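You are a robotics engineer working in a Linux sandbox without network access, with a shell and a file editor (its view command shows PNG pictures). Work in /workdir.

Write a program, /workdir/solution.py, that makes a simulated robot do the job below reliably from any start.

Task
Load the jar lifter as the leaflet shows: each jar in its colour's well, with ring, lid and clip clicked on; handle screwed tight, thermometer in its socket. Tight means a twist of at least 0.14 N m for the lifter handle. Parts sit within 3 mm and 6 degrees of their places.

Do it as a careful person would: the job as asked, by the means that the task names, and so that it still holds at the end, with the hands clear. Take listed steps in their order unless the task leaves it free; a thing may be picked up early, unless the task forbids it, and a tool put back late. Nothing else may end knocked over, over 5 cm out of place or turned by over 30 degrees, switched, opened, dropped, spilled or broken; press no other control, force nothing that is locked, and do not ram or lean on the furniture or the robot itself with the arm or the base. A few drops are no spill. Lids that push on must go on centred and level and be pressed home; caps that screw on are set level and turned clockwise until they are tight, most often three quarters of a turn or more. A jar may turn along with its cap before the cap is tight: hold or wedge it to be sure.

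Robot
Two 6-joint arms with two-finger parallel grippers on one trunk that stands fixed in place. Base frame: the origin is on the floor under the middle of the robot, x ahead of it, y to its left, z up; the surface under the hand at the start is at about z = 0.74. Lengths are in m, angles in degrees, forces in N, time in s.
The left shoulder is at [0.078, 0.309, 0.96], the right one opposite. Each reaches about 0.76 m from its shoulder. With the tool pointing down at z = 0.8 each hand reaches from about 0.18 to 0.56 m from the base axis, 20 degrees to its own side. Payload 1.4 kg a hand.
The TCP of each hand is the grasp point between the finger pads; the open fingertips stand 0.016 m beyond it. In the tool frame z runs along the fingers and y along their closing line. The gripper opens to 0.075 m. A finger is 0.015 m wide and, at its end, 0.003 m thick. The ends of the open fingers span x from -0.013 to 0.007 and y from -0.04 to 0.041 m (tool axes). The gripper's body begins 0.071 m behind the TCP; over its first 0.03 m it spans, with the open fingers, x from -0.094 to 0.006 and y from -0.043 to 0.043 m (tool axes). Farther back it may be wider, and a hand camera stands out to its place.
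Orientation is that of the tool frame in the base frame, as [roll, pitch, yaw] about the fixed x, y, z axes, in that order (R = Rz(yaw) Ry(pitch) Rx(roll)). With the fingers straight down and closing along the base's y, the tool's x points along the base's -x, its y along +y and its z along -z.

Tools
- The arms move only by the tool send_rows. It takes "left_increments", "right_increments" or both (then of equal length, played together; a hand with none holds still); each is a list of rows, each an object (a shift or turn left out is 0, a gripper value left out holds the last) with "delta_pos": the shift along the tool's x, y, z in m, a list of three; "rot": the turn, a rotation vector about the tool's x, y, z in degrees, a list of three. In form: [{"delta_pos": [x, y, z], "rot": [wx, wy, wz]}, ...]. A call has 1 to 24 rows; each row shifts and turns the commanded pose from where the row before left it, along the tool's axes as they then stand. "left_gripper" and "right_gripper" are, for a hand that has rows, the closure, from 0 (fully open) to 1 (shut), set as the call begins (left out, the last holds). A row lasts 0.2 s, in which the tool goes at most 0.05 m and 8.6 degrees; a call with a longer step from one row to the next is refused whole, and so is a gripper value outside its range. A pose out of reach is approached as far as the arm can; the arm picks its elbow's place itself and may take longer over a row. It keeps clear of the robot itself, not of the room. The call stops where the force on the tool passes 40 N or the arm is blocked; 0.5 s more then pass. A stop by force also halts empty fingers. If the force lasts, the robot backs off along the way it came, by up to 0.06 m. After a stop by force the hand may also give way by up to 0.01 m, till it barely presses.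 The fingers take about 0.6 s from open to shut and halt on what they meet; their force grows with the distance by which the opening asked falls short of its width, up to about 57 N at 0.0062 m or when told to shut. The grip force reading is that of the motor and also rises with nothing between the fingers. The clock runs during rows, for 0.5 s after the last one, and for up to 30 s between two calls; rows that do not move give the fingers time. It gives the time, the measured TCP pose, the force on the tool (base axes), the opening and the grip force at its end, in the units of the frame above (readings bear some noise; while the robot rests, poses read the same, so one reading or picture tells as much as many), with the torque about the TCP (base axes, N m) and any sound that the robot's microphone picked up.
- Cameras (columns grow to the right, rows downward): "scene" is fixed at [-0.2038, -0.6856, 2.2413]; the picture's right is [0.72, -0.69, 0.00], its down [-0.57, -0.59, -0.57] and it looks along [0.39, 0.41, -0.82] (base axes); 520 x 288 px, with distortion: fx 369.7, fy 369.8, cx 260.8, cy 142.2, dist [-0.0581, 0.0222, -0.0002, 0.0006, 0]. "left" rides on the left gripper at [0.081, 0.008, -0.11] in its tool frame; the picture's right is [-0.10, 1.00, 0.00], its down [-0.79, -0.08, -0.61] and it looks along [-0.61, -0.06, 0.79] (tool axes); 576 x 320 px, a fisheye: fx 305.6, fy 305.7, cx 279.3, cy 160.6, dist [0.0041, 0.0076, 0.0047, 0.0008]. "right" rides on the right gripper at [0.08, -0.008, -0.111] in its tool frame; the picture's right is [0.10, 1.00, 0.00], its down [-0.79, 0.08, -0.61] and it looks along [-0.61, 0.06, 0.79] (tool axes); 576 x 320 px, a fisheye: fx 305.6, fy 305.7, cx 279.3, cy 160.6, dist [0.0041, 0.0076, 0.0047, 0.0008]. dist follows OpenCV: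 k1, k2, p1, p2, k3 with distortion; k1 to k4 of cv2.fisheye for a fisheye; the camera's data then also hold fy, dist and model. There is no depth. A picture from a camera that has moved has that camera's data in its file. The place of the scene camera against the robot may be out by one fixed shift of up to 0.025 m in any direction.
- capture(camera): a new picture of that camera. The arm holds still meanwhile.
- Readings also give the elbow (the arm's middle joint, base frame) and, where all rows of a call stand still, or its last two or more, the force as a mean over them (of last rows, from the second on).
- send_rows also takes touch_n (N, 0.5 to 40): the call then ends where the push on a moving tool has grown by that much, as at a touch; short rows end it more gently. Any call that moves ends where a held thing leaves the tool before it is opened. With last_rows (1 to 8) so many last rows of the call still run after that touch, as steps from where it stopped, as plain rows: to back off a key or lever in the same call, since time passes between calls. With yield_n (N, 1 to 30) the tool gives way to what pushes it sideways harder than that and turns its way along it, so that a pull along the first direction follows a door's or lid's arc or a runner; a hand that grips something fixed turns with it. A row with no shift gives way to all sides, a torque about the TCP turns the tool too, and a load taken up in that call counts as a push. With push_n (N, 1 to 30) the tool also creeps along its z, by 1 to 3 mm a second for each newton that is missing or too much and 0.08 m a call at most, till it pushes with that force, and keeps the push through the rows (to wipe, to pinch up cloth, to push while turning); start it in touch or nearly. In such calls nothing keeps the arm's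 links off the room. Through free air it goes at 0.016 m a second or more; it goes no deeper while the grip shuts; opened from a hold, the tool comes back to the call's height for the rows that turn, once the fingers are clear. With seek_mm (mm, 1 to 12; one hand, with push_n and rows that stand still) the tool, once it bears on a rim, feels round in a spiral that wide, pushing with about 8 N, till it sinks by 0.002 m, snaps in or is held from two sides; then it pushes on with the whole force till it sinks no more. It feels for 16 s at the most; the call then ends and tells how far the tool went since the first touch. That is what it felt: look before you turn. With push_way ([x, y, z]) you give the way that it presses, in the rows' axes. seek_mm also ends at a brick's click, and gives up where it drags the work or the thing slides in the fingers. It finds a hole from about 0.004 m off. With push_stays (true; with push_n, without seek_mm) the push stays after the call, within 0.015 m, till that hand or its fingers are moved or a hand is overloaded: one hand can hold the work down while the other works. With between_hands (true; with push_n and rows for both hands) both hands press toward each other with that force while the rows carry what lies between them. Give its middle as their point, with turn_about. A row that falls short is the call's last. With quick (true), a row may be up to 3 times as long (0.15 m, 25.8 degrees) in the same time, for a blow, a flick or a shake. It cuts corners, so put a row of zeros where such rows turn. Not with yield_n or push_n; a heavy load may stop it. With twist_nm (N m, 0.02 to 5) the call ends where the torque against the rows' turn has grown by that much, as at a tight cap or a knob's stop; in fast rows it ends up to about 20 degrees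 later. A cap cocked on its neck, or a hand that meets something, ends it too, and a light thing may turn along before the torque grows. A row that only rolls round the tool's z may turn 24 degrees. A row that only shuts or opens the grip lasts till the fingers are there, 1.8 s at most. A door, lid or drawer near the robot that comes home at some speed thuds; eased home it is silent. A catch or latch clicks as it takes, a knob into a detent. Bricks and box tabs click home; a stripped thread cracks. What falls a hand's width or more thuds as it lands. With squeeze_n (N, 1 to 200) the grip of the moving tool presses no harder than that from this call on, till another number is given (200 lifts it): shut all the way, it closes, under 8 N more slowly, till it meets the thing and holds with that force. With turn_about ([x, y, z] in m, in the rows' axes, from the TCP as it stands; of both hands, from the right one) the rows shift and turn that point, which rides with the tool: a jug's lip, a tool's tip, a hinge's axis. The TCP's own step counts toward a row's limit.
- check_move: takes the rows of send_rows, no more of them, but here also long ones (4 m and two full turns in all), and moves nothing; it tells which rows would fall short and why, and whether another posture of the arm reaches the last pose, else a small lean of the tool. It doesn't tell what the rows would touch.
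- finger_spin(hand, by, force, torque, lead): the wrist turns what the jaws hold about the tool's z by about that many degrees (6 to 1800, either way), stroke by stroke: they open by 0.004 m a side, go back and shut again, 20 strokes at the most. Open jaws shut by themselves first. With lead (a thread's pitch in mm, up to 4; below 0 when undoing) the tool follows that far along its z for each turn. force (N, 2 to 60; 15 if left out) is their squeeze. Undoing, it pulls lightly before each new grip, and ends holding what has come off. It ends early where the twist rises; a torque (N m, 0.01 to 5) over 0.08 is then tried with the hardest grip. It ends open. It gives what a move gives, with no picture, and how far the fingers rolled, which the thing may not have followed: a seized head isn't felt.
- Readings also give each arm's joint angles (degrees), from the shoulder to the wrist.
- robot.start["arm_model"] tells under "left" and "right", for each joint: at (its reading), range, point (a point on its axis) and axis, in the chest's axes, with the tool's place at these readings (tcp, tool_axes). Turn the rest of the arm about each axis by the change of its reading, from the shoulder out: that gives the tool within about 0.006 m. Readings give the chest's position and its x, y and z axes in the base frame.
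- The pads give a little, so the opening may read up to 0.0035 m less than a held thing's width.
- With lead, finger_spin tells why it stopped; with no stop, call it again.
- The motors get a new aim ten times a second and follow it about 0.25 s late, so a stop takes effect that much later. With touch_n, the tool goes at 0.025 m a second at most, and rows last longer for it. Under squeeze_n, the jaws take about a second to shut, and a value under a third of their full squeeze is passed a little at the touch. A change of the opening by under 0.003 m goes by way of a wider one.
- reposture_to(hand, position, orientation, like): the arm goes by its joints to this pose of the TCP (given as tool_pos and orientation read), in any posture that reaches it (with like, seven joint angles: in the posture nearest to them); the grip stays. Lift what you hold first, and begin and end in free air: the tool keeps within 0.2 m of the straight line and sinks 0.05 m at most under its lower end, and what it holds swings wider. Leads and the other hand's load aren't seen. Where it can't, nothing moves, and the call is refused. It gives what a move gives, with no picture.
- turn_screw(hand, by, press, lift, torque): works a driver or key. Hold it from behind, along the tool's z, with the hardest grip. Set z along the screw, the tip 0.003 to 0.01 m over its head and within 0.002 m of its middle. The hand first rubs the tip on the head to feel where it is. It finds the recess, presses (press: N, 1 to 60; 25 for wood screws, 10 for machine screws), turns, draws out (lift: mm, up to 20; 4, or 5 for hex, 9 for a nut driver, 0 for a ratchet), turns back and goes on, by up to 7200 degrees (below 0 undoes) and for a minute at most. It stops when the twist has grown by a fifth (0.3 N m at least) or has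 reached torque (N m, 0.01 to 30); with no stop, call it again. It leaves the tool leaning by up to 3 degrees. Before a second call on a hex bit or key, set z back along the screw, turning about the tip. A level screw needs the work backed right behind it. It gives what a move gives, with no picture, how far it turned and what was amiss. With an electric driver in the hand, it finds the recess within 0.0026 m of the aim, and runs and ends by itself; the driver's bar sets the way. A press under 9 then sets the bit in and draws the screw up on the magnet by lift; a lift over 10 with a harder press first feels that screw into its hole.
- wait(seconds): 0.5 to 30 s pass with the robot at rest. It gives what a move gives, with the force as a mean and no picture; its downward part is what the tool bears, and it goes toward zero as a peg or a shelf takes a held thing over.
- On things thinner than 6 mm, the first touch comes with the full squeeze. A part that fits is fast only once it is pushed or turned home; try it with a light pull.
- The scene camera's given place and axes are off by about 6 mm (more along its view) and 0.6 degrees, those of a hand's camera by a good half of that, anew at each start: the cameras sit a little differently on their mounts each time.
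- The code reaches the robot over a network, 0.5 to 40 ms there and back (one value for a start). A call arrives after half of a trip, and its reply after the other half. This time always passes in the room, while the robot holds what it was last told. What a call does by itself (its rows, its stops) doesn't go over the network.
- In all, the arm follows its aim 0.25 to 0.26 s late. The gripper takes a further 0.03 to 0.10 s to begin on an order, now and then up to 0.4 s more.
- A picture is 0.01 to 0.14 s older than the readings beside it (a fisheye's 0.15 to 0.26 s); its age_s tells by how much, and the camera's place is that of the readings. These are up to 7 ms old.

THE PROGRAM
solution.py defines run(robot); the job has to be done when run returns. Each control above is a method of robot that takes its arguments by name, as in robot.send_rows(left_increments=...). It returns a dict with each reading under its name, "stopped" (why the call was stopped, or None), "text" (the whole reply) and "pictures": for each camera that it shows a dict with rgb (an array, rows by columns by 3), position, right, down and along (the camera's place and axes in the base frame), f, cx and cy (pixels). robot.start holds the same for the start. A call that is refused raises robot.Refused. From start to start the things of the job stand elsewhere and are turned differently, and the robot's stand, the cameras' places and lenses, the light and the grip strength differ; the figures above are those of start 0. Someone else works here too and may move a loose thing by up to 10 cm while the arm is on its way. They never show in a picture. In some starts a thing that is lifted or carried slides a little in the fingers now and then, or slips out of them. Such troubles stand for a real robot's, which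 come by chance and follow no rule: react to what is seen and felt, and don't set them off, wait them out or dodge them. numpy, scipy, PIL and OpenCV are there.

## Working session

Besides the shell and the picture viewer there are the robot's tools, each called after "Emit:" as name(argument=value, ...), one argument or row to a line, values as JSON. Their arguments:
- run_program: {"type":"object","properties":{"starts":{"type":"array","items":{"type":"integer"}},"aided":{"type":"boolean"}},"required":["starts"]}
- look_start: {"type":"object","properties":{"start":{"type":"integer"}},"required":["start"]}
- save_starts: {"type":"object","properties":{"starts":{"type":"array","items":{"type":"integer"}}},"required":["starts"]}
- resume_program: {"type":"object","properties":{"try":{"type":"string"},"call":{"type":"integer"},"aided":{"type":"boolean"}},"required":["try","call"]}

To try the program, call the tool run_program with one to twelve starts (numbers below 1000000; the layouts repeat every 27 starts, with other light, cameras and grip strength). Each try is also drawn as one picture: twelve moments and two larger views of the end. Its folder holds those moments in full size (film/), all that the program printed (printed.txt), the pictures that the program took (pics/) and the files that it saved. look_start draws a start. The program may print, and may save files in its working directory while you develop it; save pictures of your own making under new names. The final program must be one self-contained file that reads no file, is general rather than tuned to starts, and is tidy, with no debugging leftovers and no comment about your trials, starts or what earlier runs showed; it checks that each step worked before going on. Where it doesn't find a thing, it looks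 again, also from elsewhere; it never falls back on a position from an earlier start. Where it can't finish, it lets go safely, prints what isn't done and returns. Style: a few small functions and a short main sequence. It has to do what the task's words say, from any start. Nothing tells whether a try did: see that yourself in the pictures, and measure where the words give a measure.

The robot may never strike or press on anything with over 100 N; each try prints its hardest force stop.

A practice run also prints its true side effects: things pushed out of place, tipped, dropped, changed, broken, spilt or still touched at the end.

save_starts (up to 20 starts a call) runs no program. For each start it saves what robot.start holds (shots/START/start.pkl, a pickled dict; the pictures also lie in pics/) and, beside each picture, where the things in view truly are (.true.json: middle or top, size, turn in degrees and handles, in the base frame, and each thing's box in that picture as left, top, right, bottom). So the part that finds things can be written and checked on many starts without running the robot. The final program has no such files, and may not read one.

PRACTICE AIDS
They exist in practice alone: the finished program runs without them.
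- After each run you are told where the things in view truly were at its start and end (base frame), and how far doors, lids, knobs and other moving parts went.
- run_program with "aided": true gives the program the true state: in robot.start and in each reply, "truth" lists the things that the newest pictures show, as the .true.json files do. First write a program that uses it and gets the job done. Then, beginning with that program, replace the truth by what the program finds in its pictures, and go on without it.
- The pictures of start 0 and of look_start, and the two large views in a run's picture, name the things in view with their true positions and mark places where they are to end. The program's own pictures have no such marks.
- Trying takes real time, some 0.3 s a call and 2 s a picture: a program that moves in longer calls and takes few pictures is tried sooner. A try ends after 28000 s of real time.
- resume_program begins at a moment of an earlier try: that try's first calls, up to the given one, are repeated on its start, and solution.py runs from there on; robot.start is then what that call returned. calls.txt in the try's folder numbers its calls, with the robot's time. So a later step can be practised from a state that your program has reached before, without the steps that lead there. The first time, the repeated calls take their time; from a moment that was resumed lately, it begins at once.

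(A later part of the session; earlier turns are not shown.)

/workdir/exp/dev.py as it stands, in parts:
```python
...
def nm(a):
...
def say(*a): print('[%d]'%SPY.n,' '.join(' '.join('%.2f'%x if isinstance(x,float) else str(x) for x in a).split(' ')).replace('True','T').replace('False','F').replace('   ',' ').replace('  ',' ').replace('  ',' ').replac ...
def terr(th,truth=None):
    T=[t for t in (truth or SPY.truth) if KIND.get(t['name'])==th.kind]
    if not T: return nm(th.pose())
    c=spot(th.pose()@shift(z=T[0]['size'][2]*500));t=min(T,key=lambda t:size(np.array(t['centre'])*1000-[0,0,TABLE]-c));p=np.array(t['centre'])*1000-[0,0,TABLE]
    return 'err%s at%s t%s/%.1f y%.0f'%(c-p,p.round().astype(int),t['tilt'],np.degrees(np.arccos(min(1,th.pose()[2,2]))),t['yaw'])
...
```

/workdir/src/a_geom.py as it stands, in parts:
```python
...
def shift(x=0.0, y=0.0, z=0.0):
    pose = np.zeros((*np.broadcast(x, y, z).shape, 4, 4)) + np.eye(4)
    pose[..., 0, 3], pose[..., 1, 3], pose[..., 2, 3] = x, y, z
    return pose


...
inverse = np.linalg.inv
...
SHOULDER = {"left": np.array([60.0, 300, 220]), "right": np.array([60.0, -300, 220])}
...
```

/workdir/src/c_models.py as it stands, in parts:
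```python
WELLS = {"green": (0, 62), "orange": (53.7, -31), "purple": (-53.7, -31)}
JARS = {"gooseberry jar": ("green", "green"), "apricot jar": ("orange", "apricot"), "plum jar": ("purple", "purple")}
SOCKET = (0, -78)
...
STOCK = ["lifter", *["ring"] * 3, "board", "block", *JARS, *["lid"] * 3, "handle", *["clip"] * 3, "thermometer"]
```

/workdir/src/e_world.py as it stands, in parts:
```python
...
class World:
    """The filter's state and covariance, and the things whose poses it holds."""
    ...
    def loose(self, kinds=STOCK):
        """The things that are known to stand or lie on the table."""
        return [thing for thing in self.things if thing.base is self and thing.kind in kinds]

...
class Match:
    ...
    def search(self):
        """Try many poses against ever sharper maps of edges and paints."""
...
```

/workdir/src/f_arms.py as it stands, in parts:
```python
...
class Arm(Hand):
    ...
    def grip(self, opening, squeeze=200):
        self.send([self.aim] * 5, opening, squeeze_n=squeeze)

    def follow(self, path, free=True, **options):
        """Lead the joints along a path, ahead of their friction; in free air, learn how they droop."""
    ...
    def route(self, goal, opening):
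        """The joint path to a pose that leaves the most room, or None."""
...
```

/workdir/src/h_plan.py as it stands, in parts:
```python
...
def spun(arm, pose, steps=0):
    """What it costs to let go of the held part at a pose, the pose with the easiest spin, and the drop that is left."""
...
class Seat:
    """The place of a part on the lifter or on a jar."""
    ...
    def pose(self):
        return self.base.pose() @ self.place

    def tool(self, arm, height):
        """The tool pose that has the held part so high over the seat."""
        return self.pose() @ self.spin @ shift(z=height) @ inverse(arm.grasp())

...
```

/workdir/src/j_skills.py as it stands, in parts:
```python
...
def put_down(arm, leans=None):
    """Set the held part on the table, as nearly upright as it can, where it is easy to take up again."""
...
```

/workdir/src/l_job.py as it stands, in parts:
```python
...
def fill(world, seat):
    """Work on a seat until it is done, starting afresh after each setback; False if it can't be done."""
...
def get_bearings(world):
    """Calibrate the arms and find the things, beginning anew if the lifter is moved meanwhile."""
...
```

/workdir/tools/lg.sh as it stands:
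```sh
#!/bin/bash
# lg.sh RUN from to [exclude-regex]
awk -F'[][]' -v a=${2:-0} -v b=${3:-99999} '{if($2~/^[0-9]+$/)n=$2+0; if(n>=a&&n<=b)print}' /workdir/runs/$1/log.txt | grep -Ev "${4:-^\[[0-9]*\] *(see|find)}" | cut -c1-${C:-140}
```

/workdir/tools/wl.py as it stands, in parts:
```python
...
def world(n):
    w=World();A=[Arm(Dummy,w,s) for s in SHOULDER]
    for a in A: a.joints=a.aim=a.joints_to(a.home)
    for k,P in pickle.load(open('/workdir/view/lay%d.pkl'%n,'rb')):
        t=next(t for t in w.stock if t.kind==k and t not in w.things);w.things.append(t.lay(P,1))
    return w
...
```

```bash
cd /workdir && grep -h "slipped out" runs/02[3-8]_*/log.txt runs/030_*/log.txt | sed 's/.*the //' | sort | uniq -c; for r in runs/028_* runs/030_*; do echo -n "$(basename $r): "; grep "SETBACK" $r/log.txt | sed 's/SETBACK [a-z_]* the//' | cut -c1-40 | head -5 | tr '\n' ';'; echo; done; grep -h cpu runs/030_*/log.txt | tr '\n' ' '; for r in runs/030_*; do tail -1 $r/calls.txt | cut -c1-30; done
```

```text
      4 clip slipped out
      7 handle slipped out
      1 lid slipped out
      1 plum jar slipped out
      2 thermometer slipped out
028_start54: [914]  lid won't go into its seat;[1051]  lid won't go into its seat;
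028_start55: [984]  ring won't go into its seat;[1103]  ring won't go into its seat;[1137] re is no place to put the ring;[1170] re is no place to put the ring;[1203] re is no place to put the ring;
028_start56: [404]  gooseberry jar is not where it wa;[694]  ring won't go into its seat;[726]  ring can't be fitted as it is hel;[742]  left arm stopped in row 10 (left ;[849]  ring doesn't sit right;
028_start57: [668]  gooseberry jar won't go into its ;[774]  gooseberry jar doesn't sit right;
028_start58: [386]  plum jar slipped out;[1003] re is no place to put the thermom;[1039] re is no place to put the thermom;[1072] re is no place to put the thermom;[1105] re is no place to put the thermom;
028_start60: [782]  fingers missed the lid;[912]  clip slipped out;[1099]  clip can't be drawn nearer;[1135]  clip can't be drawn nearer;[1193]  clip can't be drawn nearer;
028_start62: [87]  handle slipped out;
028_start63: [726]  lid won't go into its seat;
028_start64: [437]  gooseberry jar doesn't sit right;
028_start66: [95]  lifter is not where it was;[548]  apricot jar doesn't sit right;
028_start75: [691]  lid can't be drawn nearer;[780]  lid can't be drawn nearer;[812]  lid can't be drawn nearer;[848]  lid is not where it was;[878]  lid can't be drawn nearer;
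028_start76: [83]  handle slipped out;
030_start100: [601]  apricot jar won't go into its sea;[695]  apricot jar won't go into its sea;[773]  left arm finds no free way;[1095]  right arm finds no free way;
030_start101: 
030_start104: [275]  handle slipped out;[283]  handle is not where it was;[1096]  clip slipped out;[1160]  clip is not where it was;[1168]  clip can't be drawn nearer;
030_start86: 
030_start88: [846]  clip slipped out;[854]  clip is not where it was;[968]  clip slipped out;[979]  clip is not where it was;[989]  clip is not where it was;
030_start92: [806]  lid slipped out;[816]  lid is not where it was;[1185]  thermometer slipped out;
030_start94: [151]  thermometer is not where it was;[184]  handle slipped out;[193]  handle is not where it was;[703]  thermometer is not where it was;[824]  right arm stopped in row 17 (righ;
030_start95: [365]  handle doesn't get tight;[796]  lid is not where it was;
030_start96: [210]  handle slipped out;[220]  handle is not where it was;[847]  thermometer is not where it was;[869]  right arm stopped in row 5 (right;[1204]  fingers missed the thermometer;
030_start97: [572]  fingers missed the ring;[587]  ring is not where it was;[600]  ring is not where it was;[693]  ring is not where it was;[814]  right arm stopped in row 12 (righ;
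030_start98: [1112]  clip is not where it was;[1123]  clip is not where it was;[1136]  clip is not where it was;[1149]  clip is not where it was;[1162]  clip is not where it was;
030_start99: [502]  apricot jar is not where it was;[513]  apricot jar is not where it was;[524]  apricot jar is not where it was;[535]  apricot jar is not where it was;[546]  apricot jar is not where it was;
[1328] cpu 258.96 [1468] cpu 333.51 [1240] cpu 263.94 [1508] cpu 325.31 [1821] cpu 365.42 [1256] cpu 245.35 [1344] cpu 251.68 [877] cpu 218.93 [1400] cpu 266.94 [1818] cpu 489.97 [1231] cpu 223.78 [1285] cpu 237.90 1328 2735.6 s send_rows
1468 3034.3 s send_rows
1240 2411.6 s send_rows
1508 3039.0 s send_rows
1821 3211.2 s send_rows
1256 2546.0 s send_rows
1344 2625.5 s send_rows
877 1857.8 s send_rows
1400 2794.4 s send_rows
1818 3622.1 s send_rows
1231 2535.9 s send_rows
1285 2605.4 s send_rows
```

```bash
cd /workdir && cat > exp/drop2.py <<'E'

# dev only: drop a part, recover it until it is held by a fitting grasp, set it down; next part
CAP=760
def main(robot):
    G=globals();world=World()
    for side in SHOULDER: Arm(robot,world,side)
    get_bearings(world)
    rng=np.random.default_rng(int(robot.start['pictures']['left']['rgb'].sum()))
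    others=list(rng.permutation(['lid','ring','thermometer','handle','lid',list(JARS)[rng.integers(3)]]))
    cur=[None];loose=World.loose
    def loose2(s,kinds=STOCK):
        r=loose(s,kinds)
        return [t for t in r if t is cur[0]] if cur[0] and kinds==[cur[0].kind] else r
    World.loose=loose2
    def insert(a,seat):
        if cur[0]:
            cost=spun(a,seat.pose())[0];say('RECOVERED',nm(a.held),cost,terr(a.held));cur[0]=None;seat.done=True;put_down(a);return
        cur[0]=a.held;seat.spin=inverse(seat.pose())@spun(a,seat.pose())[1];seat.detours=0
        path=a.route(seat.tool(a,seat.entry+25),a.opening)
        m=max(2,int(len(path)*rng.uniform(.05,.8)));a.follow(path[1:m]);say('DROP',nm(a.held),a.held.pose()[:3,3])
        a.follow(path[m-1:],opening=min(75,a.opening+6));a.grip(0)
    G['insert']=insert
    for kind in ['clip',others[0],'clip',others[1],'clip',others[2],others[3]]:
        seat=Seat(str(kind),world.lifter,{'handle':(0,0),'thermometer':SOCKET}.get(kind,list(WELLS.values())[rng.integers(3)]))
        if kind in('ring','lid','clip'): seat.place=shift(z=12)@seat.place
        cur[0]=None;n0=SPY.n;adv=G['advance']
        def advance2(w,s):
            if SPY.n>n0+330 and not any(a.held for a in w.arms): say('GIVEUP',kind);seat.done=True;return
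            adv(w,s)
        G['advance']=advance2;fill(world,seat);G['advance']=adv
E
./mk exp/drop2.py
```

```text
(no output)
```

Emit:
run_program(
  starts=[105,106,107,108,109,110,111,112,114,116,117,118],
  aided=true,
)

```text
start 105: the program ran to its end; ended at 1851 s after 760 calls; force stops 0; side effects: none; picture: runs/031_start105/film.png
truly, at the start (base frame, m): jar lifter middle [0.457, -0.011, 0.761], turned 93.0 degrees; bottled plum jar middle [0.306, 0.146, 0.781], turned -112.0 degrees; rubber ring middle [0.444, -0.223, 0.762], turned -88.0 degrees; bottling lid middle [0.458, -0.504, 0.747], turned 101.0 degrees; bottled apricot jar middle [0.429, 0.195, 0.781], turned 112.0 degrees; rubber ring middle [0.447, -0.309, 0.762], turned -88.0 degrees; bottling lid middle [0.269, -0.383, 0.747], turned 142.0 degrees; bottled gooseberry jar middle [0.571, 0.256, 0.781], turned -2.0 degrees; rubber ring middle [0.451, -0.395, 0.762], turned -88.0 degrees; bottling lid middle [0.577, -0.376, 0.747], turned -64.0 degrees; bottling thermometer middle [0.64, -0.14, 0.752], turned -143.0 degrees; spring clip middle [0.599, 0.126, 0.759], turned 165.0 degrees; spring clip middle [0.465, 0.403, 0.759], turned -107.0 degrees; spring clip middle [0.459, 0.307, 0.759], turned -26.0 degrees; lifter handle middle [0.711, -0.309, 0.752], turned -18.0 degrees; ring board middle [0.447, -0.309, 0.752], turned -88.0 degrees
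truly, at the end (base frame, m): jar lifter middle [0.336, -0.011, 0.761], turned 105.0 degrees; bottled plum jar middle [0.306, 0.146, 0.781], turned -112.0 degrees; rubber ring middle [0.444, -0.223, 0.762], turned -88.0 degrees; bottling lid middle [0.333, -0.444, 0.747], turned 88.0 degrees; bottled apricot jar middle [0.429, 0.195, 0.781], turned 112.0 degrees; rubber ring middle [0.447, -0.309, 0.762], turned -88.0 degrees; bottling lid middle [0.269, -0.383, 0.747], turned 142.0 degrees; bottled gooseberry jar middle [0.337, 0.326, 0.781], turned 20.0 degrees; rubber ring middle [0.451, -0.395, 0.762], turned -88.0 degrees; bottling lid middle [0.577, -0.376, 0.747], turned -64.0 degrees; bottling thermometer middle [0.64, -0.14, 0.752], turned -143.0 degrees; spring clip middle [0.599, 0.126, 0.759], turned 165.0 degrees; spring clip middle [0.353, 0.31, 0.749], turned 46.0 degrees; spring clip middle [0.474, 0.302, 0.759], turned -23.0 degrees; lifter handle middle [0.711, -0.309, 0.752], turned -18.0 degrees; ring board middle [0.447, -0.309, 0.752], turned -88.0 degrees
Setback: the clip slipped out
Setback: the lid slipped out
Setback: the clip slipped out
Setback: the gooseberry jar slipped out
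Setback: the clip slipped out
Setback: the clip can't be drawn nearer
Setback: no clip is to be seen
RuntimeError('cap')

start 106: the program ran to its end; ended at 1971 s after 760 calls; force stops 0; side effects: none; picture: runs/031_start106/film.png
truly, at the start (base frame, m): jar lifter middle [0.465, -0.005, 0.761], turned 93.0 degrees; bottled plum jar middle [0.474, 0.334, 0.781], turned -103.0 degrees; rubber ring middle [0.485, -0.169, 0.762], turned -90.0 degrees; bottling lid middle [0.58, -0.288, 0.747], turned -167.0 degrees; bottled apricot jar middle [0.486, 0.208, 0.781], turned 7.0 degrees; rubber ring middle [0.485, -0.255, 0.762], turned -90.0 degrees; bottling lid middle [0.645, -0.046, 0.747], turned -25.0 degrees; bottled gooseberry jar middle [0.722, 0.253, 0.781], turned -79.0 degrees; rubber ring middle [0.485, -0.341, 0.762], turned -90.0 degrees; bottling lid middle [0.396, -0.32, 0.747], turned -47.0 degrees; bottling thermometer middle [0.77, -0.25, 0.752], turned 3.0 degrees; spring clip middle [0.577, 0.165, 0.759], turned 97.0 degrees; spring clip middle [0.657, 0.141, 0.759], turned 66.0 degrees; spring clip middle [0.561, 0.31, 0.759], turned -50.0 degrees; lifter handle middle [0.563, -0.355, 0.752], turned 25.0 degrees; ring board middle [0.485, -0.255, 0.752], turned -90.0 degrees
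truly, at the end (base frame, m): jar lifter middle [0.346, 0.002, 0.761], turned 94.0 degrees; bottled plum jar middle [0.474, 0.334, 0.781], turned -103.0 degrees; rubber ring middle [0.485, -0.169, 0.762], turned -90.0 degrees; bottling lid middle [0.58, -0.288, 0.747], turned -167.0 degrees; bottled apricot jar middle [0.486, 0.208, 0.781], turned 7.0 degrees; rubber ring middle [0.485, -0.255, 0.762], turned -90.0 degrees; bottling lid middle [0.645, -0.046, 0.747], turned -25.0 degrees; bottled gooseberry jar middle [0.491, 0.084, 0.768], turned -101.0 degrees; rubber ring middle [0.485, -0.341, 0.762], turned -90.0 degrees; bottling lid middle [0.355, -0.377, 0.747], turned -92.0 degrees; bottling thermometer middle [0.77, -0.25, 0.752], turned 3.0 degrees; spring clip middle [0.577, 0.165, 0.759], turned 97.0 degrees; spring clip middle [0.657, 0.141, 0.759], turned 66.0 degrees; spring clip middle [0.328, 0.268, 0.749], turned 17.0 degrees; lifter handle middle [0.563, -0.355, 0.752], turned 25.0 degrees; ring board middle [0.485, -0.255, 0.752], turned -90.0 degrees
Setback: the clip slipped out
Setback: the lid slipped out
Setback: the clip slipped out
Setback: the fingers missed the clip
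Setback: the fingers missed the clip
Setback: the fingers missed the clip
Setback: the gooseberry jar slipped out
RuntimeError('cap')

start 107: the program ran to its end; ended at 1868 s after 760 calls; force stops 0; side effects: none; picture: runs/031_start107/film.png
truly, at the start (base frame, m): jar lifter middle [0.43, 0.116, 0.761], turned -81.0 degrees; bottled plum jar middle [0.622, 0.014, 0.781], turned -174.0 degrees; rubber ring middle [0.435, -0.069, 0.762], turned -90.0 degrees; bottling lid middle [0.616, 0.172, 0.747], turned 48.0 degrees; bottled apricot jar middle [0.533, 0.548, 0.781], turned 42.0 degrees; rubber ring middle [0.435, -0.155, 0.762], turned -90.0 degrees; bottling lid middle [0.29, -0.164, 0.747], turned -153.0 degrees; bottled gooseberry jar middle [0.247, 0.21, 0.781], turned 138.0 degrees; rubber ring middle [0.434, -0.242, 0.762], turned -89.0 degrees; bottling lid middle [0.571, -0.266, 0.747], turned 1.0 degrees; bottling thermometer middle [0.431, -0.221, 0.774], turned 94.0 degrees; spring clip middle [0.389, 0.355, 0.759], turned -43.0 degrees; spring clip middle [0.503, 0.407, 0.759], turned 145.0 degrees; spring clip middle [0.579, 0.288, 0.759], turned -140.0 degrees; lifter handle middle [0.551, -0.146, 0.752], turned -106.0 degrees; ring board middle [0.435, -0.155, 0.752], turned -90.0 degrees
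truly, at the end (base frame, m): jar lifter middle [0.327, 0.05, 0.761], turned -82.0 degrees; rubber ring middle [0.435, -0.069, 0.762], turned -90.0 degrees; bottling lid middle [0.616, 0.172, 0.747], turned 48.0 degrees; bottled apricot jar middle [0.533, 0.548, 0.781], turned 42.0 degrees; rubber ring middle [0.435, -0.155, 0.762], turned -90.0 degrees; bottling lid middle [0.29, -0.164, 0.747], turned -153.0 degrees; bottled gooseberry jar middle [0.253, 0.196, 0.781], turned 135.0 degrees; rubber ring middle [0.434, -0.242, 0.762], turned -89.0 degrees; bottling lid middle [0.571, -0.266, 0.747], turned 1.0 degrees; bottling thermometer middle [0.375, 0.044, 0.772], turned 165.0 degrees; spring clip middle [0.407, 0.195, 0.759], turned -3.0 degrees; spring clip middle [0.503, 0.407, 0.759], turned 145.0 degrees; spring clip middle [0.579, 0.288, 0.759], turned -140.0 degrees; lifter handle middle [0.551, -0.146, 0.752], turned -106.0 degrees
Setback: the clip slipped out
Setback: the thermometer slipped out
Setback: no thermometer is to be seen
Setback: no thermometer is to be seen
Setback: the clip slipped out
Setback: the gooseberry jar slipped out
RuntimeError('cap')

start 108: the program ran to its end; ended at 1871 s after 760 calls; force stops 0; side effects: none; picture: runs/031_start108/film.png
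truly, at the start (base frame, m): jar lifter middle [0.397, 0.023, 0.761], turned 108.0 degrees; bottled plum jar middle [0.435, 0.221, 0.781], turned -18.0 degrees; rubber ring middle [0.435, -0.169, 0.762], turned -90.0 degrees; bottling lid middle [0.523, -0.2, 0.747], turned 44.0 degrees; bottled apricot jar middle [0.297, 0.327, 0.781], turned 28.0 degrees; rubber ring middle [0.435, -0.255, 0.762], turned -90.0 degrees; bottling lid middle [0.741, -0.249, 0.747], turned 124.0 degrees; bottled gooseberry jar middle [0.674, 0.255, 0.781], turned -72.0 degrees; rubber ring middle [0.435, -0.341, 0.762], turned -90.0 degrees; bottling lid middle [0.52, -0.384, 0.747], turned 87.0 degrees; bottling thermometer middle [0.33, -0.232, 0.752], turned -145.0 degrees; spring clip middle [0.572, 0.081, 0.759], turned 16.0 degrees; spring clip middle [0.484, 0.316, 0.759], turned 126.0 degrees; spring clip middle [0.585, 0.207, 0.759], turned -108.0 degrees; lifter handle middle [0.606, -0.083, 0.752], turned -94.0 degrees; ring board middle [0.435, -0.255, 0.752], turned -90.0 degrees
truly, at the end (base frame, m): jar lifter middle [0.338, 0.012, 0.761], turned 98.0 degrees; bottled plum jar middle [0.435, 0.221, 0.781], turned -18.0 degrees; rubber ring middle [0.435, -0.169, 0.762], turned -90.0 degrees; bottling lid middle [0.523, -0.2, 0.747], turned 44.0 degrees; bottled apricot jar middle [0.24, 0.185, 0.768], turned -63.0 degrees; rubber ring middle [0.435, -0.255, 0.762], turned -90.0 degrees; bottling lid middle [0.741, -0.249, 0.747], turned 124.0 degrees; bottled gooseberry jar middle [0.674, 0.255, 0.781], turned -72.0 degrees; rubber ring middle [0.435, -0.341, 0.762], turned -90.0 degrees; bottling lid middle [0.52, -0.384, 0.747], turned 87.0 degrees; bottling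 thermometer middle [0.33, -0.232, 0.752], turned -145.0 degrees; spring clip middle [0.572, 0.081, 0.759], turned 16.0 degrees; spring clip middle [0.402, 0.32, 0.759], turned 132.0 degrees; spring clip middle [0.585, 0.207, 0.759], turned -108.0 degrees; lifter handle middle [0.262, -0.482, 0.752], turned 152.0 degrees; ring board middle [0.435, -0.255, 0.752], turned -90.0 degrees
Setback: the clip slipped out
Setback: the handle slipped out
Setback: the fingers missed the handle
Setback: the fingers missed the handle
Setback: the fingers missed the handle
Setback: the fingers missed the handle
Setback: the fingers missed the handle
Setback: the fingers missed the handle
Setback: the clip slipped out
Setback: the apricot jar slipped out
RuntimeError('cap')

start 109: the program ran to its end; ended at 1775 s after 760 calls; force stops 0; side effects: none; picture: runs/031_start109/film.png
truly, at the start (base frame, m): jar lifter middle [0.556, -0.007, 0.761], turned -89.0 degrees; bottled plum jar middle [0.508, 0.175, 0.781], turned -108.0 degrees; rubber ring middle [0.424, -0.17, 0.762], turned -89.0 degrees; bottling lid middle [0.215, -0.184, 0.747], turned 131.0 degrees; bottled apricot jar middle [0.395, 0.272, 0.781], turned 90.0 degrees; rubber ring middle [0.425, -0.256, 0.762], turned -89.0 degrees; bottling lid middle [0.34, -0.013, 0.747], turned -89.0 degrees; bottled gooseberry jar middle [0.51, 0.362, 0.781], turned 163.0 degrees; rubber ring middle [0.426, -0.342, 0.762], turned -89.0 degrees; bottling lid middle [0.611, -0.355, 0.747], turned -54.0 degrees; bottling thermometer middle [0.519, -0.181, 0.752], turned 33.0 degrees; spring clip middle [0.503, 0.263, 0.759], turned 14.0 degrees; spring clip middle [0.359, 0.105, 0.759], turned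 137.0 degrees; spring clip middle [0.61, 0.221, 0.759], turned 117.0 degrees; lifter handle middle [0.67, 0.145, 0.752], turned 165.0 degrees; ring board middle [0.425, -0.256, 0.752], turned -89.0 degrees
truly, at the end (base frame, m): jar lifter middle [0.338, 0.003, 0.761], turned -81.0 degrees; bottled plum jar middle [0.508, 0.175, 0.781], turned -108.0 degrees; rubber ring middle [0.424, -0.17, 0.762], turned -89.0 degrees; bottling lid middle [0.215, -0.184, 0.747], turned 131.0 degrees; bottled apricot jar middle [0.395, 0.272, 0.781], turned 90.0 degrees; rubber ring middle [0.425, -0.256, 0.762], turned -89.0 degrees; bottling lid middle [0.339, -0.436, 0.747], turned -34.0 degrees; bottled gooseberry jar middle [0.51, 0.362, 0.781], turned 163.0 degrees; rubber ring middle [0.426, -0.342, 0.762], turned -89.0 degrees; bottling lid middle [0.611, -0.355, 0.747], turned -54.0 degrees; bottling thermometer middle [0.519, -0.181, 0.752], turned 33.0 degrees; spring clip middle [0.51, 0.267, 0.759], turned 9.0 degrees; spring clip middle [0.459, 0.201, 0.749], turned 34.0 degrees; spring clip middle [0.61, 0.221, 0.759], turned 117.0 degrees; lifter handle middle [0.369, 0.047, 0.777], turned -149.0 degrees; ring board middle [0.425, -0.256, 0.752], turned -89.0 degrees
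Setback: the clip slipped out
Setback: the handle slipped out
Setback: the fingers missed the handle
Setback: the fingers missed the handle
Setback: the fingers missed the handle
Setback: the fingers missed the handle
Setback: the fingers missed the handle
Setback: the clip slipped out
RuntimeError('cap')

start 110: the program ran to its end; ended at 1776 s after 760 calls; force stops 0; side effects: apricot bottle is still touched; picture: runs/031_start110/film.png
truly, at the start (base frame, m): jar lifter middle [0.453, 0.019, 0.761], turned -88.0 degrees; bottled plum jar middle [0.342, 0.225, 0.781], turned 174.0 degrees; rubber ring middle [0.458, -0.142, 0.762], turned -91.0 degrees; bottling lid middle [0.571, -0.442, 0.747], turned -5.0 degrees; bottled apricot jar middle [0.635, 0.275, 0.781], turned -125.0 degrees; rubber ring middle [0.456, -0.228, 0.762], turned -91.0 degrees; bottling lid middle [0.612, -0.365, 0.747], turned -93.0 degrees; bottled gooseberry jar middle [0.463, 0.285, 0.781], turned -17.0 degrees; rubber ring middle [0.454, -0.314, 0.762], turned -91.0 degrees; bottling lid middle [0.541, -0.262, 0.747], turned 87.0 degrees; bottling thermometer middle [0.65, -0.059, 0.752], turned -149.0 degrees; spring clip middle [0.339, -0.175, 0.759], turned 78.0 degrees; spring clip middle [0.45, 0.19, 0.759], turned 107.0 degrees; spring clip middle [0.622, 0.143, 0.759], turned -8.0 degrees; lifter handle middle [0.7, -0.271, 0.752], turned -179.0 degrees; ring board middle [0.456, -0.228, 0.752], turned -91.0 degrees
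truly, at the end (base frame, m): jar lifter middle [0.322, 0.003, 0.761], turned -82.0 degrees; bottled plum jar middle [0.342, 0.225, 0.781], turned 174.0 degrees; rubber ring middle [0.458, -0.142, 0.762], turned -91.0 degrees; bottling lid middle [0.571, -0.442, 0.747], turned -5.0 degrees; bottled apricot jar middle [0.343, 0.383, 0.909], turned -123.0 degrees; rubber ring middle [0.456, -0.228, 0.762], turned -91.0 degrees; bottling lid middle [0.612, -0.365, 0.747], turned -93.0 degrees; bottled gooseberry jar middle [0.463, 0.285, 0.781], turned -17.0 degrees; rubber ring middle [0.454, -0.314, 0.762], turned -91.0 degrees; bottling lid middle [0.541, -0.262, 0.747], turned 87.0 degrees; bottling thermometer middle [0.232, -0.4, 0.752], turned -32.0 degrees; spring clip middle [0.332, -0.2, 0.759], turned -147.0 degrees; spring clip middle [0.439, 0.182, 0.759], turned 105.0 degrees; spring clip middle [0.622, 0.143, 0.759], turned -8.0 degrees; lifter handle middle [0.7, -0.271, 0.752], turned -179.0 degrees
Setback: the clip slipped out
Setback: the clip slipped out
Setback: the thermometer slipped out
Setback: the clip slipped out
Setback: the apricot jar slipped out
RuntimeError('cap')

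start 111: the program ran to its end; ended at 1738 s after 760 calls; force stops 0; side effects: none; picture: runs/031_start111/film.png
truly, at the start (base frame, m): jar lifter middle [0.548, -0.045, 0.761], turned -92.0 degrees; bottled plum jar middle [0.366, 0.407, 0.781], turned -46.0 degrees; rubber ring middle [0.35, -0.184, 0.762], turned -92.0 degrees; bottling lid middle [0.373, -0.01, 0.747], turned -89.0 degrees; bottled apricot jar middle [0.338, 0.079, 0.781], turned -104.0 degrees; rubber ring middle [0.348, -0.27, 0.762], turned -92.0 degrees; bottling lid middle [0.448, -0.482, 0.747], turned -46.0 degrees; bottled gooseberry jar middle [0.573, 0.139, 0.781], turned -165.0 degrees; rubber ring middle [0.346, -0.356, 0.762], turned -92.0 degrees; bottling lid middle [0.628, -0.396, 0.747], turned 58.0 degrees; bottling thermometer middle [0.338, -0.508, 0.752], turned -86.0 degrees; spring clip middle [0.586, 0.212, 0.759], turned -5.0 degrees; spring clip middle [0.5, 0.272, 0.759], turned -161.0 degrees; spring clip middle [0.347, 0.21, 0.759], turned 3.0 degrees; lifter handle middle [0.662, -0.276, 0.752], turned 145.0 degrees; ring board middle [0.348, -0.27, 0.752], turned -92.0 degrees
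truly, at the end (base frame, m): jar lifter middle [0.329, -0.013, 0.761], turned -105.0 degrees; bottled plum jar middle [0.366, 0.407, 0.781], turned -46.0 degrees; rubber ring middle [0.372, -0.197, 0.76], turned -59.0 degrees; bottling lid middle [0.443, -0.372, 0.747], turned -154.0 degrees; bottled apricot jar middle [0.346, 0.287, 0.781], turned 153.0 degrees; rubber ring middle [0.348, -0.27, 0.762], turned -92.0 degrees; bottling lid middle [0.448, -0.482, 0.747], turned -46.0 degrees; bottled gooseberry jar middle [0.573, 0.139, 0.781], turned -165.0 degrees; rubber ring middle [0.346, -0.356, 0.762], turned -91.0 degrees; bottling lid middle [0.628, -0.396, 0.747], turned 58.0 degrees; bottling thermometer middle [0.469, -0.238, 0.752], turned -179.0 degrees; spring clip middle [0.586, 0.212, 0.759], turned -5.0 degrees; spring clip middle [0.45, 0.125, 0.759], turned 160.0 degrees; spring clip middle [0.347, 0.21, 0.759], turned 3.0 degrees; lifter handle middle [0.662, -0.276, 0.752], turned 145.0 degrees; ring board middle [0.348, -0.27, 0.752], turned -91.0 degrees
Setback: the clip slipped out
Setback: the clip slipped out
Setback: the lid slipped out
Setback: the lid slipped out
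Setback: the lid slipped out
Setback: the thermometer slipped out
RuntimeError('cap')

start 112: the program ran to its end; ended at 1689 s after 760 calls; force stops 0; side effects: none; picture: runs/031_start112/film.png
truly, at the start (base frame, m): jar lifter middle [0.447, 0.141, 0.761], turned -95.0 degrees; bottled plum jar middle [0.633, 0.336, 0.781], turned -70.0 degrees; rubber ring middle [0.515, -0.046, 0.762], turned -87.0 degrees; bottling lid middle [0.608, 0.052, 0.747], turned -32.0 degrees; bottled apricot jar middle [0.505, 0.324, 0.781], turned 27.0 degrees; rubber ring middle [0.52, -0.132, 0.762], turned -87.0 degrees; bottling lid middle [0.295, -0.086, 0.747], turned 13.0 degrees; bottled gooseberry jar middle [0.382, 0.298, 0.781], turned -80.0 degrees; rubber ring middle [0.525, -0.218, 0.762], turned -87.0 degrees; bottling lid middle [0.421, -0.341, 0.747], turned -169.0 degrees; bottling thermometer middle [0.705, -0.18, 0.752], turned 124.0 degrees; spring clip middle [0.433, 0.409, 0.759], turned 29.0 degrees; spring clip middle [0.288, 0.389, 0.759], turned 103.0 degrees; spring clip middle [0.571, 0.503, 0.759], turned -97.0 degrees; lifter handle middle [0.629, 0.2, 0.752], turned -153.0 degrees; ring board middle [0.52, -0.132, 0.752], turned -87.0 degrees
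truly, at the end (base frame, m): jar lifter middle [0.366, 0.057, 0.761], turned -83.0 degrees; bottled plum jar middle [0.306, 0.217, 0.781], turned 153.0 degrees; rubber ring middle [0.515, -0.045, 0.762], turned -87.0 degrees; bottling lid middle [0.608, 0.052, 0.747], turned -32.0 degrees; bottled apricot jar middle [0.501, 0.323, 0.781], turned 23.0 degrees; rubber ring middle [0.52, -0.131, 0.762], turned -87.0 degrees; bottling lid middle [0.294, -0.084, 0.747], turned 13.0 degrees; bottled gooseberry jar middle [0.382, 0.298, 0.781], turned -80.0 degrees; rubber ring middle [0.463, -0.422, 0.742], turned -29.0 degrees; bottling lid middle [0.419, -0.348, 0.747], turned -172.0 degrees; bottling thermometer middle [0.705, -0.18, 0.752], turned 124.0 degrees; spring clip middle [0.338, 0.436, 0.759], turned -124.0 degrees; spring clip middle [0.529, 0.225, 0.759], turned 165.0 degrees; spring clip middle [0.571, 0.503, 0.759], turned -97.0 degrees; lifter handle middle [0.382, -0.308, 0.752], turned -87.0 degrees
Setback: the clip slipped out
Setback: the plum jar slipped out
Setback: the clip slipped out
Setback: the ring slipped out
Setback: the clip slipped out
Setback: the handle slipped out
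RuntimeError('cap')

start 114: the program ran to its end; ended at 1822 s after 760 calls; force stops 0; side effects: none; picture: runs/031_start114/film.png
truly, at the start (base frame, m): jar lifter middle [0.423, -0.034, 0.761], turned -88.0 degrees; bottled plum jar middle [0.376, 0.125, 0.781], turned -36.0 degrees; rubber ring middle [0.427, -0.2, 0.762], turned -92.0 degrees; bottling lid middle [0.527, -0.198, 0.747], turned -107.0 degrees; bottled apricot jar middle [0.511, 0.147, 0.781], turned -52.0 degrees; rubber ring middle [0.424, -0.286, 0.762], turned -92.0 degrees; bottling lid middle [0.243, -0.318, 0.747], turned 72.0 degrees; bottled gooseberry jar middle [0.305, 0.263, 0.781], turned 20.0 degrees; rubber ring middle [0.421, -0.372, 0.762], turned -92.0 degrees; bottling lid middle [0.584, -0.356, 0.747], turned -51.0 degrees; bottling thermometer middle [0.274, -0.31, 0.752], turned -9.0 degrees; spring clip middle [0.598, 0.064, 0.759], turned -66.0 degrees; spring clip middle [0.556, 0.23, 0.759], turned -173.0 degrees; spring clip middle [0.617, 0.302, 0.759], turned 67.0 degrees; lifter handle middle [0.68, -0.192, 0.752], turned -1.0 degrees; ring board middle [0.424, -0.286, 0.752], turned -92.0 degrees
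truly, at the end (base frame, m): jar lifter middle [0.327, -0.025, 0.761], turned -97.0 degrees; bottled plum jar middle [0.376, 0.125, 0.781], turned -36.0 degrees; rubber ring middle [0.427, -0.2, 0.762], turned -92.0 degrees; bottling lid middle [0.527, -0.198, 0.747], turned -107.0 degrees; bottled apricot jar middle [0.511, 0.147, 0.781], turned -52.0 degrees; rubber ring middle [0.424, -0.286, 0.762], turned -92.0 degrees; bottling lid middle [0.243, -0.318, 0.747], turned 72.0 degrees; bottled gooseberry jar middle [0.305, 0.263, 0.781], turned 20.0 degrees; rubber ring middle [0.422, -0.372, 0.762], turned -96.0 degrees; bottling lid middle [0.584, -0.356, 0.747], turned -51.0 degrees; bottling thermometer middle [0.263, -0.187, 0.752], turned -96.0 degrees; spring clip middle [0.601, -0.083, 0.749], turned -137.0 degrees; spring clip middle [0.321, -0.279, 0.749], turned 129.0 degrees; lifter handle middle [0.68, -0.192, 0.752], turned -1.0 degrees; ring board middle [0.424, -0.286, 0.752], turned -92.0 degrees; drilled block middle [0.62, -0.233, 0.759], turned -92.0 degrees
Setback: the clip slipped out
Setback: the thermometer slipped out
Setback: the clip slipped out
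RuntimeError('cap')

start 116: the program ran to its end; ended at 1781 s after 760 calls; force stops 0; side effects: none; picture: runs/031_start116/film.png
truly, at the start (base frame, m): jar lifter middle [0.46, -0.1, 0.761], turned -90.0 degrees; bottled plum jar middle [0.412, 0.078, 0.781], turned 49.0 degrees; rubber ring middle [0.331, -0.295, 0.762], turned -94.0 degrees; bottling lid middle [0.656, -0.056, 0.747], turned -147.0 degrees; bottled apricot jar middle [0.509, 0.1, 0.781], turned 109.0 degrees; rubber ring middle [0.325, -0.38, 0.762], turned -94.0 degrees; bottling lid middle [0.493, -0.525, 0.747], turned -95.0 degrees; bottled gooseberry jar middle [0.474, 0.369, 0.781], turned 24.0 degrees; rubber ring middle [0.319, -0.466, 0.762], turned -94.0 degrees; bottling lid middle [0.533, -0.382, 0.747], turned -99.0 degrees; bottling thermometer middle [0.43, -0.365, 0.752], turned -113.0 degrees; spring clip middle [0.62, -0.176, 0.759], turned -38.0 degrees; spring clip middle [0.223, 0.103, 0.759], turned -92.0 degrees; spring clip middle [0.628, 0.153, 0.759], turned -154.0 degrees; lifter handle middle [0.637, 0.029, 0.759], turned 179.0 degrees; ring board middle [0.325, -0.38, 0.752], turned -94.0 degrees
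truly, at the end (base frame, m): jar lifter middle [0.306, -0.032, 0.761], turned -99.0 degrees; bottled plum jar middle [0.412, 0.078, 0.781], turned 49.0 degrees; rubber ring middle [0.331, -0.295, 0.762], turned -94.0 degrees; bottling lid middle [0.656, -0.056, 0.747], turned -147.0 degrees; bottled apricot jar middle [0.509, 0.1, 0.781], turned 109.0 degrees; rubber ring middle [0.325, -0.381, 0.762], turned -94.0 degrees; bottling lid middle [0.493, -0.525, 0.747], turned -95.0 degrees; bottled gooseberry jar middle [0.474, 0.369, 0.781], turned 24.0 degrees; rubber ring middle [0.436, -0.444, 0.742], turned -97.0 degrees; bottling lid middle [0.533, -0.382, 0.747], turned -99.0 degrees; bottling thermometer middle [0.43, -0.365, 0.752], turned -113.0 degrees; spring clip middle [0.394, 0.27, 0.759], turned 157.0 degrees; spring clip middle [0.415, 0.161, 0.759], turned 137.0 degrees; spring clip middle [0.628, 0.153, 0.759], turned -154.0 degrees; lifter handle middle [0.637, 0.029, 0.759], turned 179.0 degrees; ring board middle [0.325, -0.38, 0.752], turned -94.0 degrees
Setback: the lifter is not where it was
Setback: the clip slipped out
Setback: the clip can't be drawn nearer
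Setback: the ring slipped out
Setback: the clip slipped out
RuntimeError('cap')

start 117: the program ran to its end; ended at 1822 s after 760 calls; force stops 0; side effects: none; picture: runs/031_start117/film.png
truly, at the start (base frame, m): jar lifter middle [0.445, 0.046, 0.761], turned -92.0 degrees; bottled plum jar middle [0.369, 0.21, 0.781], turned 85.0 degrees; rubber ring middle [0.338, -0.137, 0.762], turned -94.0 degrees; bottling lid middle [0.453, -0.145, 0.747], turned -99.0 degrees; bottled apricot jar middle [0.576, 0.236, 0.781], turned -143.0 degrees; rubber ring middle [0.332, -0.222, 0.762], turned -94.0 degrees; bottling lid middle [0.647, 0.123, 0.747], turned 143.0 degrees; bottled gooseberry jar middle [0.525, 0.394, 0.781], turned -105.0 degrees; rubber ring middle [0.326, -0.308, 0.762], turned -94.0 degrees; bottling lid middle [0.457, -0.337, 0.747], turned 119.0 degrees; bottling thermometer middle [0.788, -0.135, 0.752], turned -36.0 degrees; spring clip middle [0.409, 0.386, 0.759], turned -23.0 degrees; spring clip middle [0.472, 0.21, 0.759], turned -97.0 degrees; spring clip middle [0.627, 0.34, 0.759], turned 99.0 degrees; lifter handle middle [0.355, -0.383, 0.756], turned 50.0 degrees; ring board middle [0.332, -0.222, 0.752], turned -94.0 degrees
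truly, at the end (base frame, m): jar lifter middle [0.336, 0.034, 0.761], turned -83.0 degrees; bottled plum jar middle [0.369, 0.21, 0.781], turned 85.0 degrees; rubber ring middle [0.338, -0.136, 0.762], turned -94.0 degrees; bottling lid middle [0.453, -0.145, 0.747], turned -99.0 degrees; bottled apricot jar middle [0.576, 0.236, 0.781], turned -143.0 degrees; rubber ring middle [0.332, -0.222, 0.762], turned -94.0 degrees; bottling lid middle [0.647, 0.123, 0.747], turned 143.0 degrees; bottled gooseberry jar middle [0.525, 0.394, 0.781], turned -105.0 degrees; rubber ring middle [0.332, -0.313, 0.762], turned -111.0 degrees; bottling lid middle [0.457, -0.337, 0.747], turned 119.0 degrees; bottling thermometer middle [0.788, -0.135, 0.752], turned -36.0 degrees; spring clip middle [0.638, 0.198, 0.759], turned -21.0 degrees; spring clip middle [0.491, -0.432, 0.759], turned 174.0 degrees; spring clip middle [0.627, 0.34, 0.759], turned 99.0 degrees; lifter handle middle [0.301, -0.366, 0.766], turned 146.0 degrees; leaflet middle [0.837, 0.201, 0.873], turned -94.0 degrees
Setback: the clip slipped out
Setback: the handle slipped out
Setback: the fingers missed the handle
Setback: the fingers missed the handle
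Setback: the fingers missed the handle
Setback: the fingers missed the handle
Setback: the fingers missed the handle
Setback: the clip slipped out
RuntimeError('cap')

start 118: the program ran to its end; ended at 1751 s after 760 calls; force stops 0; side effects: none; picture: runs/031_start118/film.png
truly, at the start (base frame, m): jar lifter middle [0.446, 0.099, 0.761], turned -90.0 degrees; bottled plum jar middle [0.23, 0.412, 0.781], turned -107.0 degrees; rubber ring middle [0.39, -0.065, 0.762], turned -86.0 degrees; bottling lid middle [0.621, 0.076, 0.747], turned 102.0 degrees; bottled apricot jar middle [0.465, 0.302, 0.781], turned 3.0 degrees; rubber ring middle [0.396, -0.151, 0.762], turned -86.0 degrees; bottling lid middle [0.463, -0.374, 0.747], turned -13.0 degrees; bottled gooseberry jar middle [0.593, 0.402, 0.781], turned -33.0 degrees; rubber ring middle [0.402, -0.237, 0.762], turned -86.0 degrees; bottling lid middle [0.495, -0.133, 0.747], turned -55.0 degrees; bottling thermometer middle [0.606, -0.255, 0.752], turned -39.0 degrees; spring clip middle [0.254, 0.147, 0.759], turned 31.0 degrees; spring clip middle [0.537, 0.489, 0.759], turned 164.0 degrees; spring clip middle [0.554, 0.248, 0.759], turned 130.0 degrees; lifter handle middle [0.695, -0.142, 0.752], turned 0.0 degrees; ring board middle [0.396, -0.151, 0.752], turned -86.0 degrees
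truly, at the end (base frame, m): jar lifter middle [0.33, 0.084, 0.761], turned -85.0 degrees; bottled plum jar middle [0.23, 0.412, 0.781], turned -107.0 degrees; rubber ring middle [0.39, -0.065, 0.762], turned -89.0 degrees; bottling lid middle [0.621, 0.076, 0.747], turned 102.0 degrees; bottled apricot jar middle [0.465, 0.302, 0.781], turned 3.0 degrees; rubber ring middle [0.396, -0.151, 0.762], turned -86.0 degrees; bottling lid middle [0.514, -0.228, 0.747], turned -2.0 degrees; bottled gooseberry jar middle [0.593, 0.402, 0.781], turned -33.0 degrees; rubber ring middle [0.402, -0.237, 0.762], turned -86.0 degrees; bottling lid middle [0.495, -0.133, 0.747], turned -55.0 degrees; bottling thermometer middle [0.243, -0.32, 0.752], turned 65.0 degrees; spring clip middle [0.388, -0.044, 0.77], turned -100.0 degrees; spring clip middle [0.554, 0.248, 0.759], turned 130.0 degrees; lifter handle middle [0.695, -0.142, 0.752], turned 0.0 degrees; ring board middle [0.396, -0.151, 0.752], turned -86.0 degrees; drilled block middle [0.625, -0.1, 0.759], turned -90.0 degrees
Setback: the clip slipped out
Setback: the lid slipped out
Setback: the clip slipped out
Setback: the thermometer slipped out
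Setback: the clip slipped out
RuntimeError('cap')
```

```bash
cd /workdir; for r in runs/031_*; do echo "== $(basename $r)"; grep -E "DROP|RECOVERED|GIVEUP|SETBACK|> pick|> rake|Error" $r/log.txt | python3 -c "
import sys,re
o=[]
for l in sys.stdin:
    n,t=re.match(r'\[(\d+)\] (.*)',l).groups()
    if t.startswith('DROP'): o.append('\n  %s %s:'%(n,t[5:]))
    elif t.startswith('RECOV'): o.append('OK@'+n)
    elif t.startswith('GIVE'): o.append('GIVEUP@'+n)
    elif t.startswith('> pick'): m=re.search(r'pick (\S+).* <(\w) w(\d+) lean(\S+) .*> ?(\d?)',t);o.append('%s(%s w%s l%s)'%(m[1][:2],m[2],m[3],m[4])+'*'*(m[5]=='2'))
    elif t.startswith('> rake'): o.append('rake')
    else: o.append('!'+('slip' if 'slipped' in t else 'miss' if 'missed' in t else t[-18:]))
print(' '.join(o))
"; done
```

```text
== 031_start105
cl(L w15 l5)* 
  155 clip0 [455.2 371.5 130.9]: cl(L w15 l5)* OK@211 li(R w53 l10)* 
  238 lid0 [496.8 -270.8 74.5]: li(R w53 l10)* OK@307 cl(L w15 l15)* 
  333 clip0 [405.3 341.2 128.7]: cl(L w15 l15)* OK@391 go(L w56 l15)* 
  423 gooseberry jar [518.4 179.8 90.6]: go(L w56 l5)* OK@506 cl(L w15 l5)* 
  543 clip0 [409.9 315.7 132.2]: rake !'t be drawn nearer
== 031_start106
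cl(L w15 l15)* 
  139 clip1 [478.1 86.5 129.7]: cl(L w15 l15)* OK@212 li(R w53 l0)* 
  246 lid1 [382.2 -148.8 95.3]: li(R w53 l0)* OK@313 cl(L w15 l15)* 
  337 clip1 [364.7 114.4 75.2]: cl(L w20 l90) !miss cl(L w20 l80) !miss cl(L w20 l90) !miss cl(L w20 l90) GIVEUP@673 go(L w56 l45)* 
  688 gooseberry jar [544.9 68.9 76.8]: go(L w56 l-45)
== 031_start107
cl(L w15 l5)* 
  138 clip1 [396.6 315.5 58.9]: cl(L w15 l5)* OK@196 th(R w38 l112) th(R w38 l42)* 
  249 thermometer [314.3 -176.3 50.7]: GIVEUP@577 cl(L w15 l5)* 
  599 clip1 [341.8 422.4 46.3]: cl(L w15 l5)* OK@707 go(L w56 l-10)* 
  744 gooseberry jar [249.2 196.8 44.3]:
== 031_start108
cl(L w15 l10)* 
  138 clip2 [472.4 245.7 127.9]: cl(L w20 l10)* OK@208 ha(R w14 l-56) ha(R w32 l49)* 
  276 handle [223.2 -542.9 194.6]: !miss !miss !miss !miss !miss !miss GIVEUP@574 cl(L w20 l0)* 
  593 clip2 [375.3 435.8 112.1]: cl(L w20 l0)* OK@654 ap(L w56 l5)* 
  679 apricot jar [290.5 219.5 131.4]:
== 031_start109
li(R w53 l0) cl(L w20 l0) cl(L w15 l10)* 
  222 clip0 [391.0 105.4 80.2]: cl(L w20 l80) cl(L w20 l60) cl(L w15 l10)* OK@353 ha(L w14 l-84) ha(L w32 l49)* 
  428 handle [290.3 107.0 74.0]: !miss !miss !miss !miss !miss GIVEUP@714 cl(L w15 l5)* 
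  739 clip0 [420.3 208.1 300.1]:
== 031_start110
cl(R w15 l5)* 
  148 clip0 [333.4 -109.0 85.3]: cl(L w63 l-150) cl(L w20 l60) !slip cl(R w15 l5)* OK@358 th(R w13 l14) th(R w38 l42)* 
  468 thermometer [241.5 -463.4 242.1]: th(R w38 l63) th(R w38 l42)* OK@561 cl(L w15 l5)* 
  596 clip2 [442.0 191.3 50.6]: cl(R w15 l10)* OK@644 ap(L w56 l30)* 
  682 apricot jar [438.7 110.5 47.0]: ap(L w56 l0)* OK@758
== 031_start111
ap(L w56 l0) li(R w53 l0) cl(L w15 l15)* !slip cl(L w15 l15)* 
  285 clip2 [456.9 93.7 93.0]: cl(L w15 l15)* OK@372 li(R w53 l10)* 
  411 lid0 [445.4 -228.3 57.9]: li(R w53 l10)* OK@488 !slip cl(L w15 l15)* OK@557 th(R w38 l-98) th(R w38 l49)* 
  621 thermometer [307.9 -172.2 85.3]: th(R w38 l-84) th(R w38 l56)* OK@732 cl(L w15 l15)*
== 031_start112
cl(L w15 l5)* 
  150 clip1 [411.3 409.7 94.7]: cl(L w15 l5)* OK@213 pl(L w56 l25)* 
  246 plum jar [584.4 296.6 86.1]: pl(L w56 l-55) pl(L w56 l0)* OK@347 cl(L w15 l10)* 
  385 clip1 [407.5 184.6 51.7]: cl(L w15 l10)* OK@458 ri(R w56 l15)* 
  495 ring0 [432.1 -19.6 94.2]: ri(R w56 l15)* OK@573 cl(L w15 l0)* 
  610 clip0 [414.3 343.8 131.1]: cl(L w20 l-5)* OK@666 ha(L w14 l-56) ha(R w32 l49)* 
  745 handle [253.3 -209.3 98.3]:
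== 031_start114
cl(L w15 l15)* 
  147 clip1 [515.0 118.5 131.9]: rake rake GIVEUP@435 th(R w38 l77) th(R w38 l42)* 
  479 thermometer [262.8 -218.6 212.2]: th(R w13 l77) th(R w38 l56)* OK@571 cl(L w20 l25)* 
  608 clip2 [566.5 158.2 128.6]: cl(L w63 l140) cl(R w20 l70) cl(R w20 l70)
== 031_start116
!s not where it was cl(R w15 l35)* 
  245 clip1 [609.8 -169.0 38.7]: rake !'t be drawn nearer rake GIVEUP@399 ri(R w56 l5)* 
  474 ring1 [404.5 -223.7 96.8]: ri(R w56 l5)* OK@543 cl(L w20 l-30) cl(L w15 l20)* 
  602 clip0 [416.7 158.7 128.0]: rake cl(R w20 l80) cl(R w20 l60) cl(L w15 l20)*
== 031_start117
cl(L w15 l0)* 
  170 clip2 [347.7 118.1 101.2]: cl(L w20 l90) cl(L w20 l60) cl(R w15 l10)* OK@321 ha(R w14 l91) ha(R w32 l56)* 
  376 handle [259.6 -414.6 116.6]: !miss !miss !miss !miss !miss GIVEUP@689 cl(L w15 l5)* 
  706 clip0 [397.3 75.2 300.7]: cl(L w15 l30)
== 031_start118
cl(L w15 l15)* 
  146 clip2 [523.0 482.1 55.7]: cl(L w63 l-70) cl(L w20 l60) cl(L w15 l10)* OK@272 li(R w53 l25)* 
  297 lid2 [509.0 -93.1 92.3]: li(R w53 l25)* OK@364 cl(L w15 l10)* 
  402 clip2 [382.4 396.4 129.3]: cl(R w20 l35)* OK@480 th(R w38 l-70) th(R w38 l42)* 
  591 thermometer [343.7 -327.6 103.1]: th(R w38 l77) th(R w38 l49)* OK@668 cl(R w15 l5)* 
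  694 clip2 [373.8 -62.6 102.1]: cl(R w15 l15)*
```

```bash
cd /workdir && C=170 tools/lg.sh 031_start108 276 350 '(see|find) [LR]? ?(li|ri|cl|bo|bl|go|ap|pl|th)' | head -24; echo; C=170 tools/lg.sh 031_start109 428 500 '(see|find) [LR]? ?(li|ri|cl|bo|bl|go|ap|pl|th)' | head -14; echo;  C=170 tools/lg.sh 031_start117 376 450 '(see|find) [LR]? ?(li|ri|cl|bo|bl|go|ap|pl|th)' | head -14
```

```text
[276] DROP handle [223.2 -542.9 194.6]
[277]  !! ['heard: thud']
[287] > survey 
[313] > rummage handle 
[313] FIND handle F 0.30 
[313] FIND handle T 0.59 err[-5.7 -2.3 0.3] at[262 -482 12] t86/85.9 y152
[320] FIND handle T 0.64 err[-4.5 -1.3 0.6] at[262 -482 12] t86/85.9 y152
[320] < rummage T
[320] > tighten [handle/lift]
[324]  see L handle F m0.25 c0.47 s0.97 z0.7 [0.0 0.0 0.0 0.0 0.0] err[64.4 494.8 86.2] at[262 -482 12] t86/0.0 y152
[326]  see L handle F m0.21 c0.43 s1.00 z1.2 [0.0 0.0 0.0 0.0 0.0] err[64.2 494.6 86.2] at[262 -482 12] t86/0.0 y152
[329] CLASP 32 8.70
[329] SETBACK tighten the fingers missed the handle
[336] > survey 

[428] DROP handle [290.3 107.0 74.0]
[436] > survey 
[463] > rummage handle 
[463] FIND handle F 0.33 
[463] FIND handle F 0.33 
[486] FIND handle T 0.66 err[-9.6 0.3 -0.2] at[369 47 37] t98/97.7 y-149
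[486] < rummage T
[486] > tighten [handle/lift]
[492]  see L handle F m0.21 c0.34 s0.97 z1.2 [0.0 0.0 0.0 0.0 0.0] err[-40.6 -43.4 65.7] at[369 47 37] t98/0.0 y-149
[494]  see L handle F m0.15 c0.18 s1.00 z0.4 [0.0 0.0 0.0 0.0 0.0] err[-40.6 -43.6 65.7] at[369 47 37] t98/0.0 y-149
[498] CLASP 32 18.30
[498] SETBACK tighten the fingers missed the handle

[376] DROP handle [259.6 -414.6 116.6]
[377]  !! ['heard: thud']
[387] > survey 
[414] > rummage handle 
[414] FIND handle F 0.34 
[414] FIND handle T 0.57 err[-11.7 2.5 0.2] at[301 -366 26] t74/74.8 y146
[437] FIND handle T 0.61 err[-11.9 2.9 1.4] at[301 -366 26] t74/74.5 y146
[437] < rummage T
```

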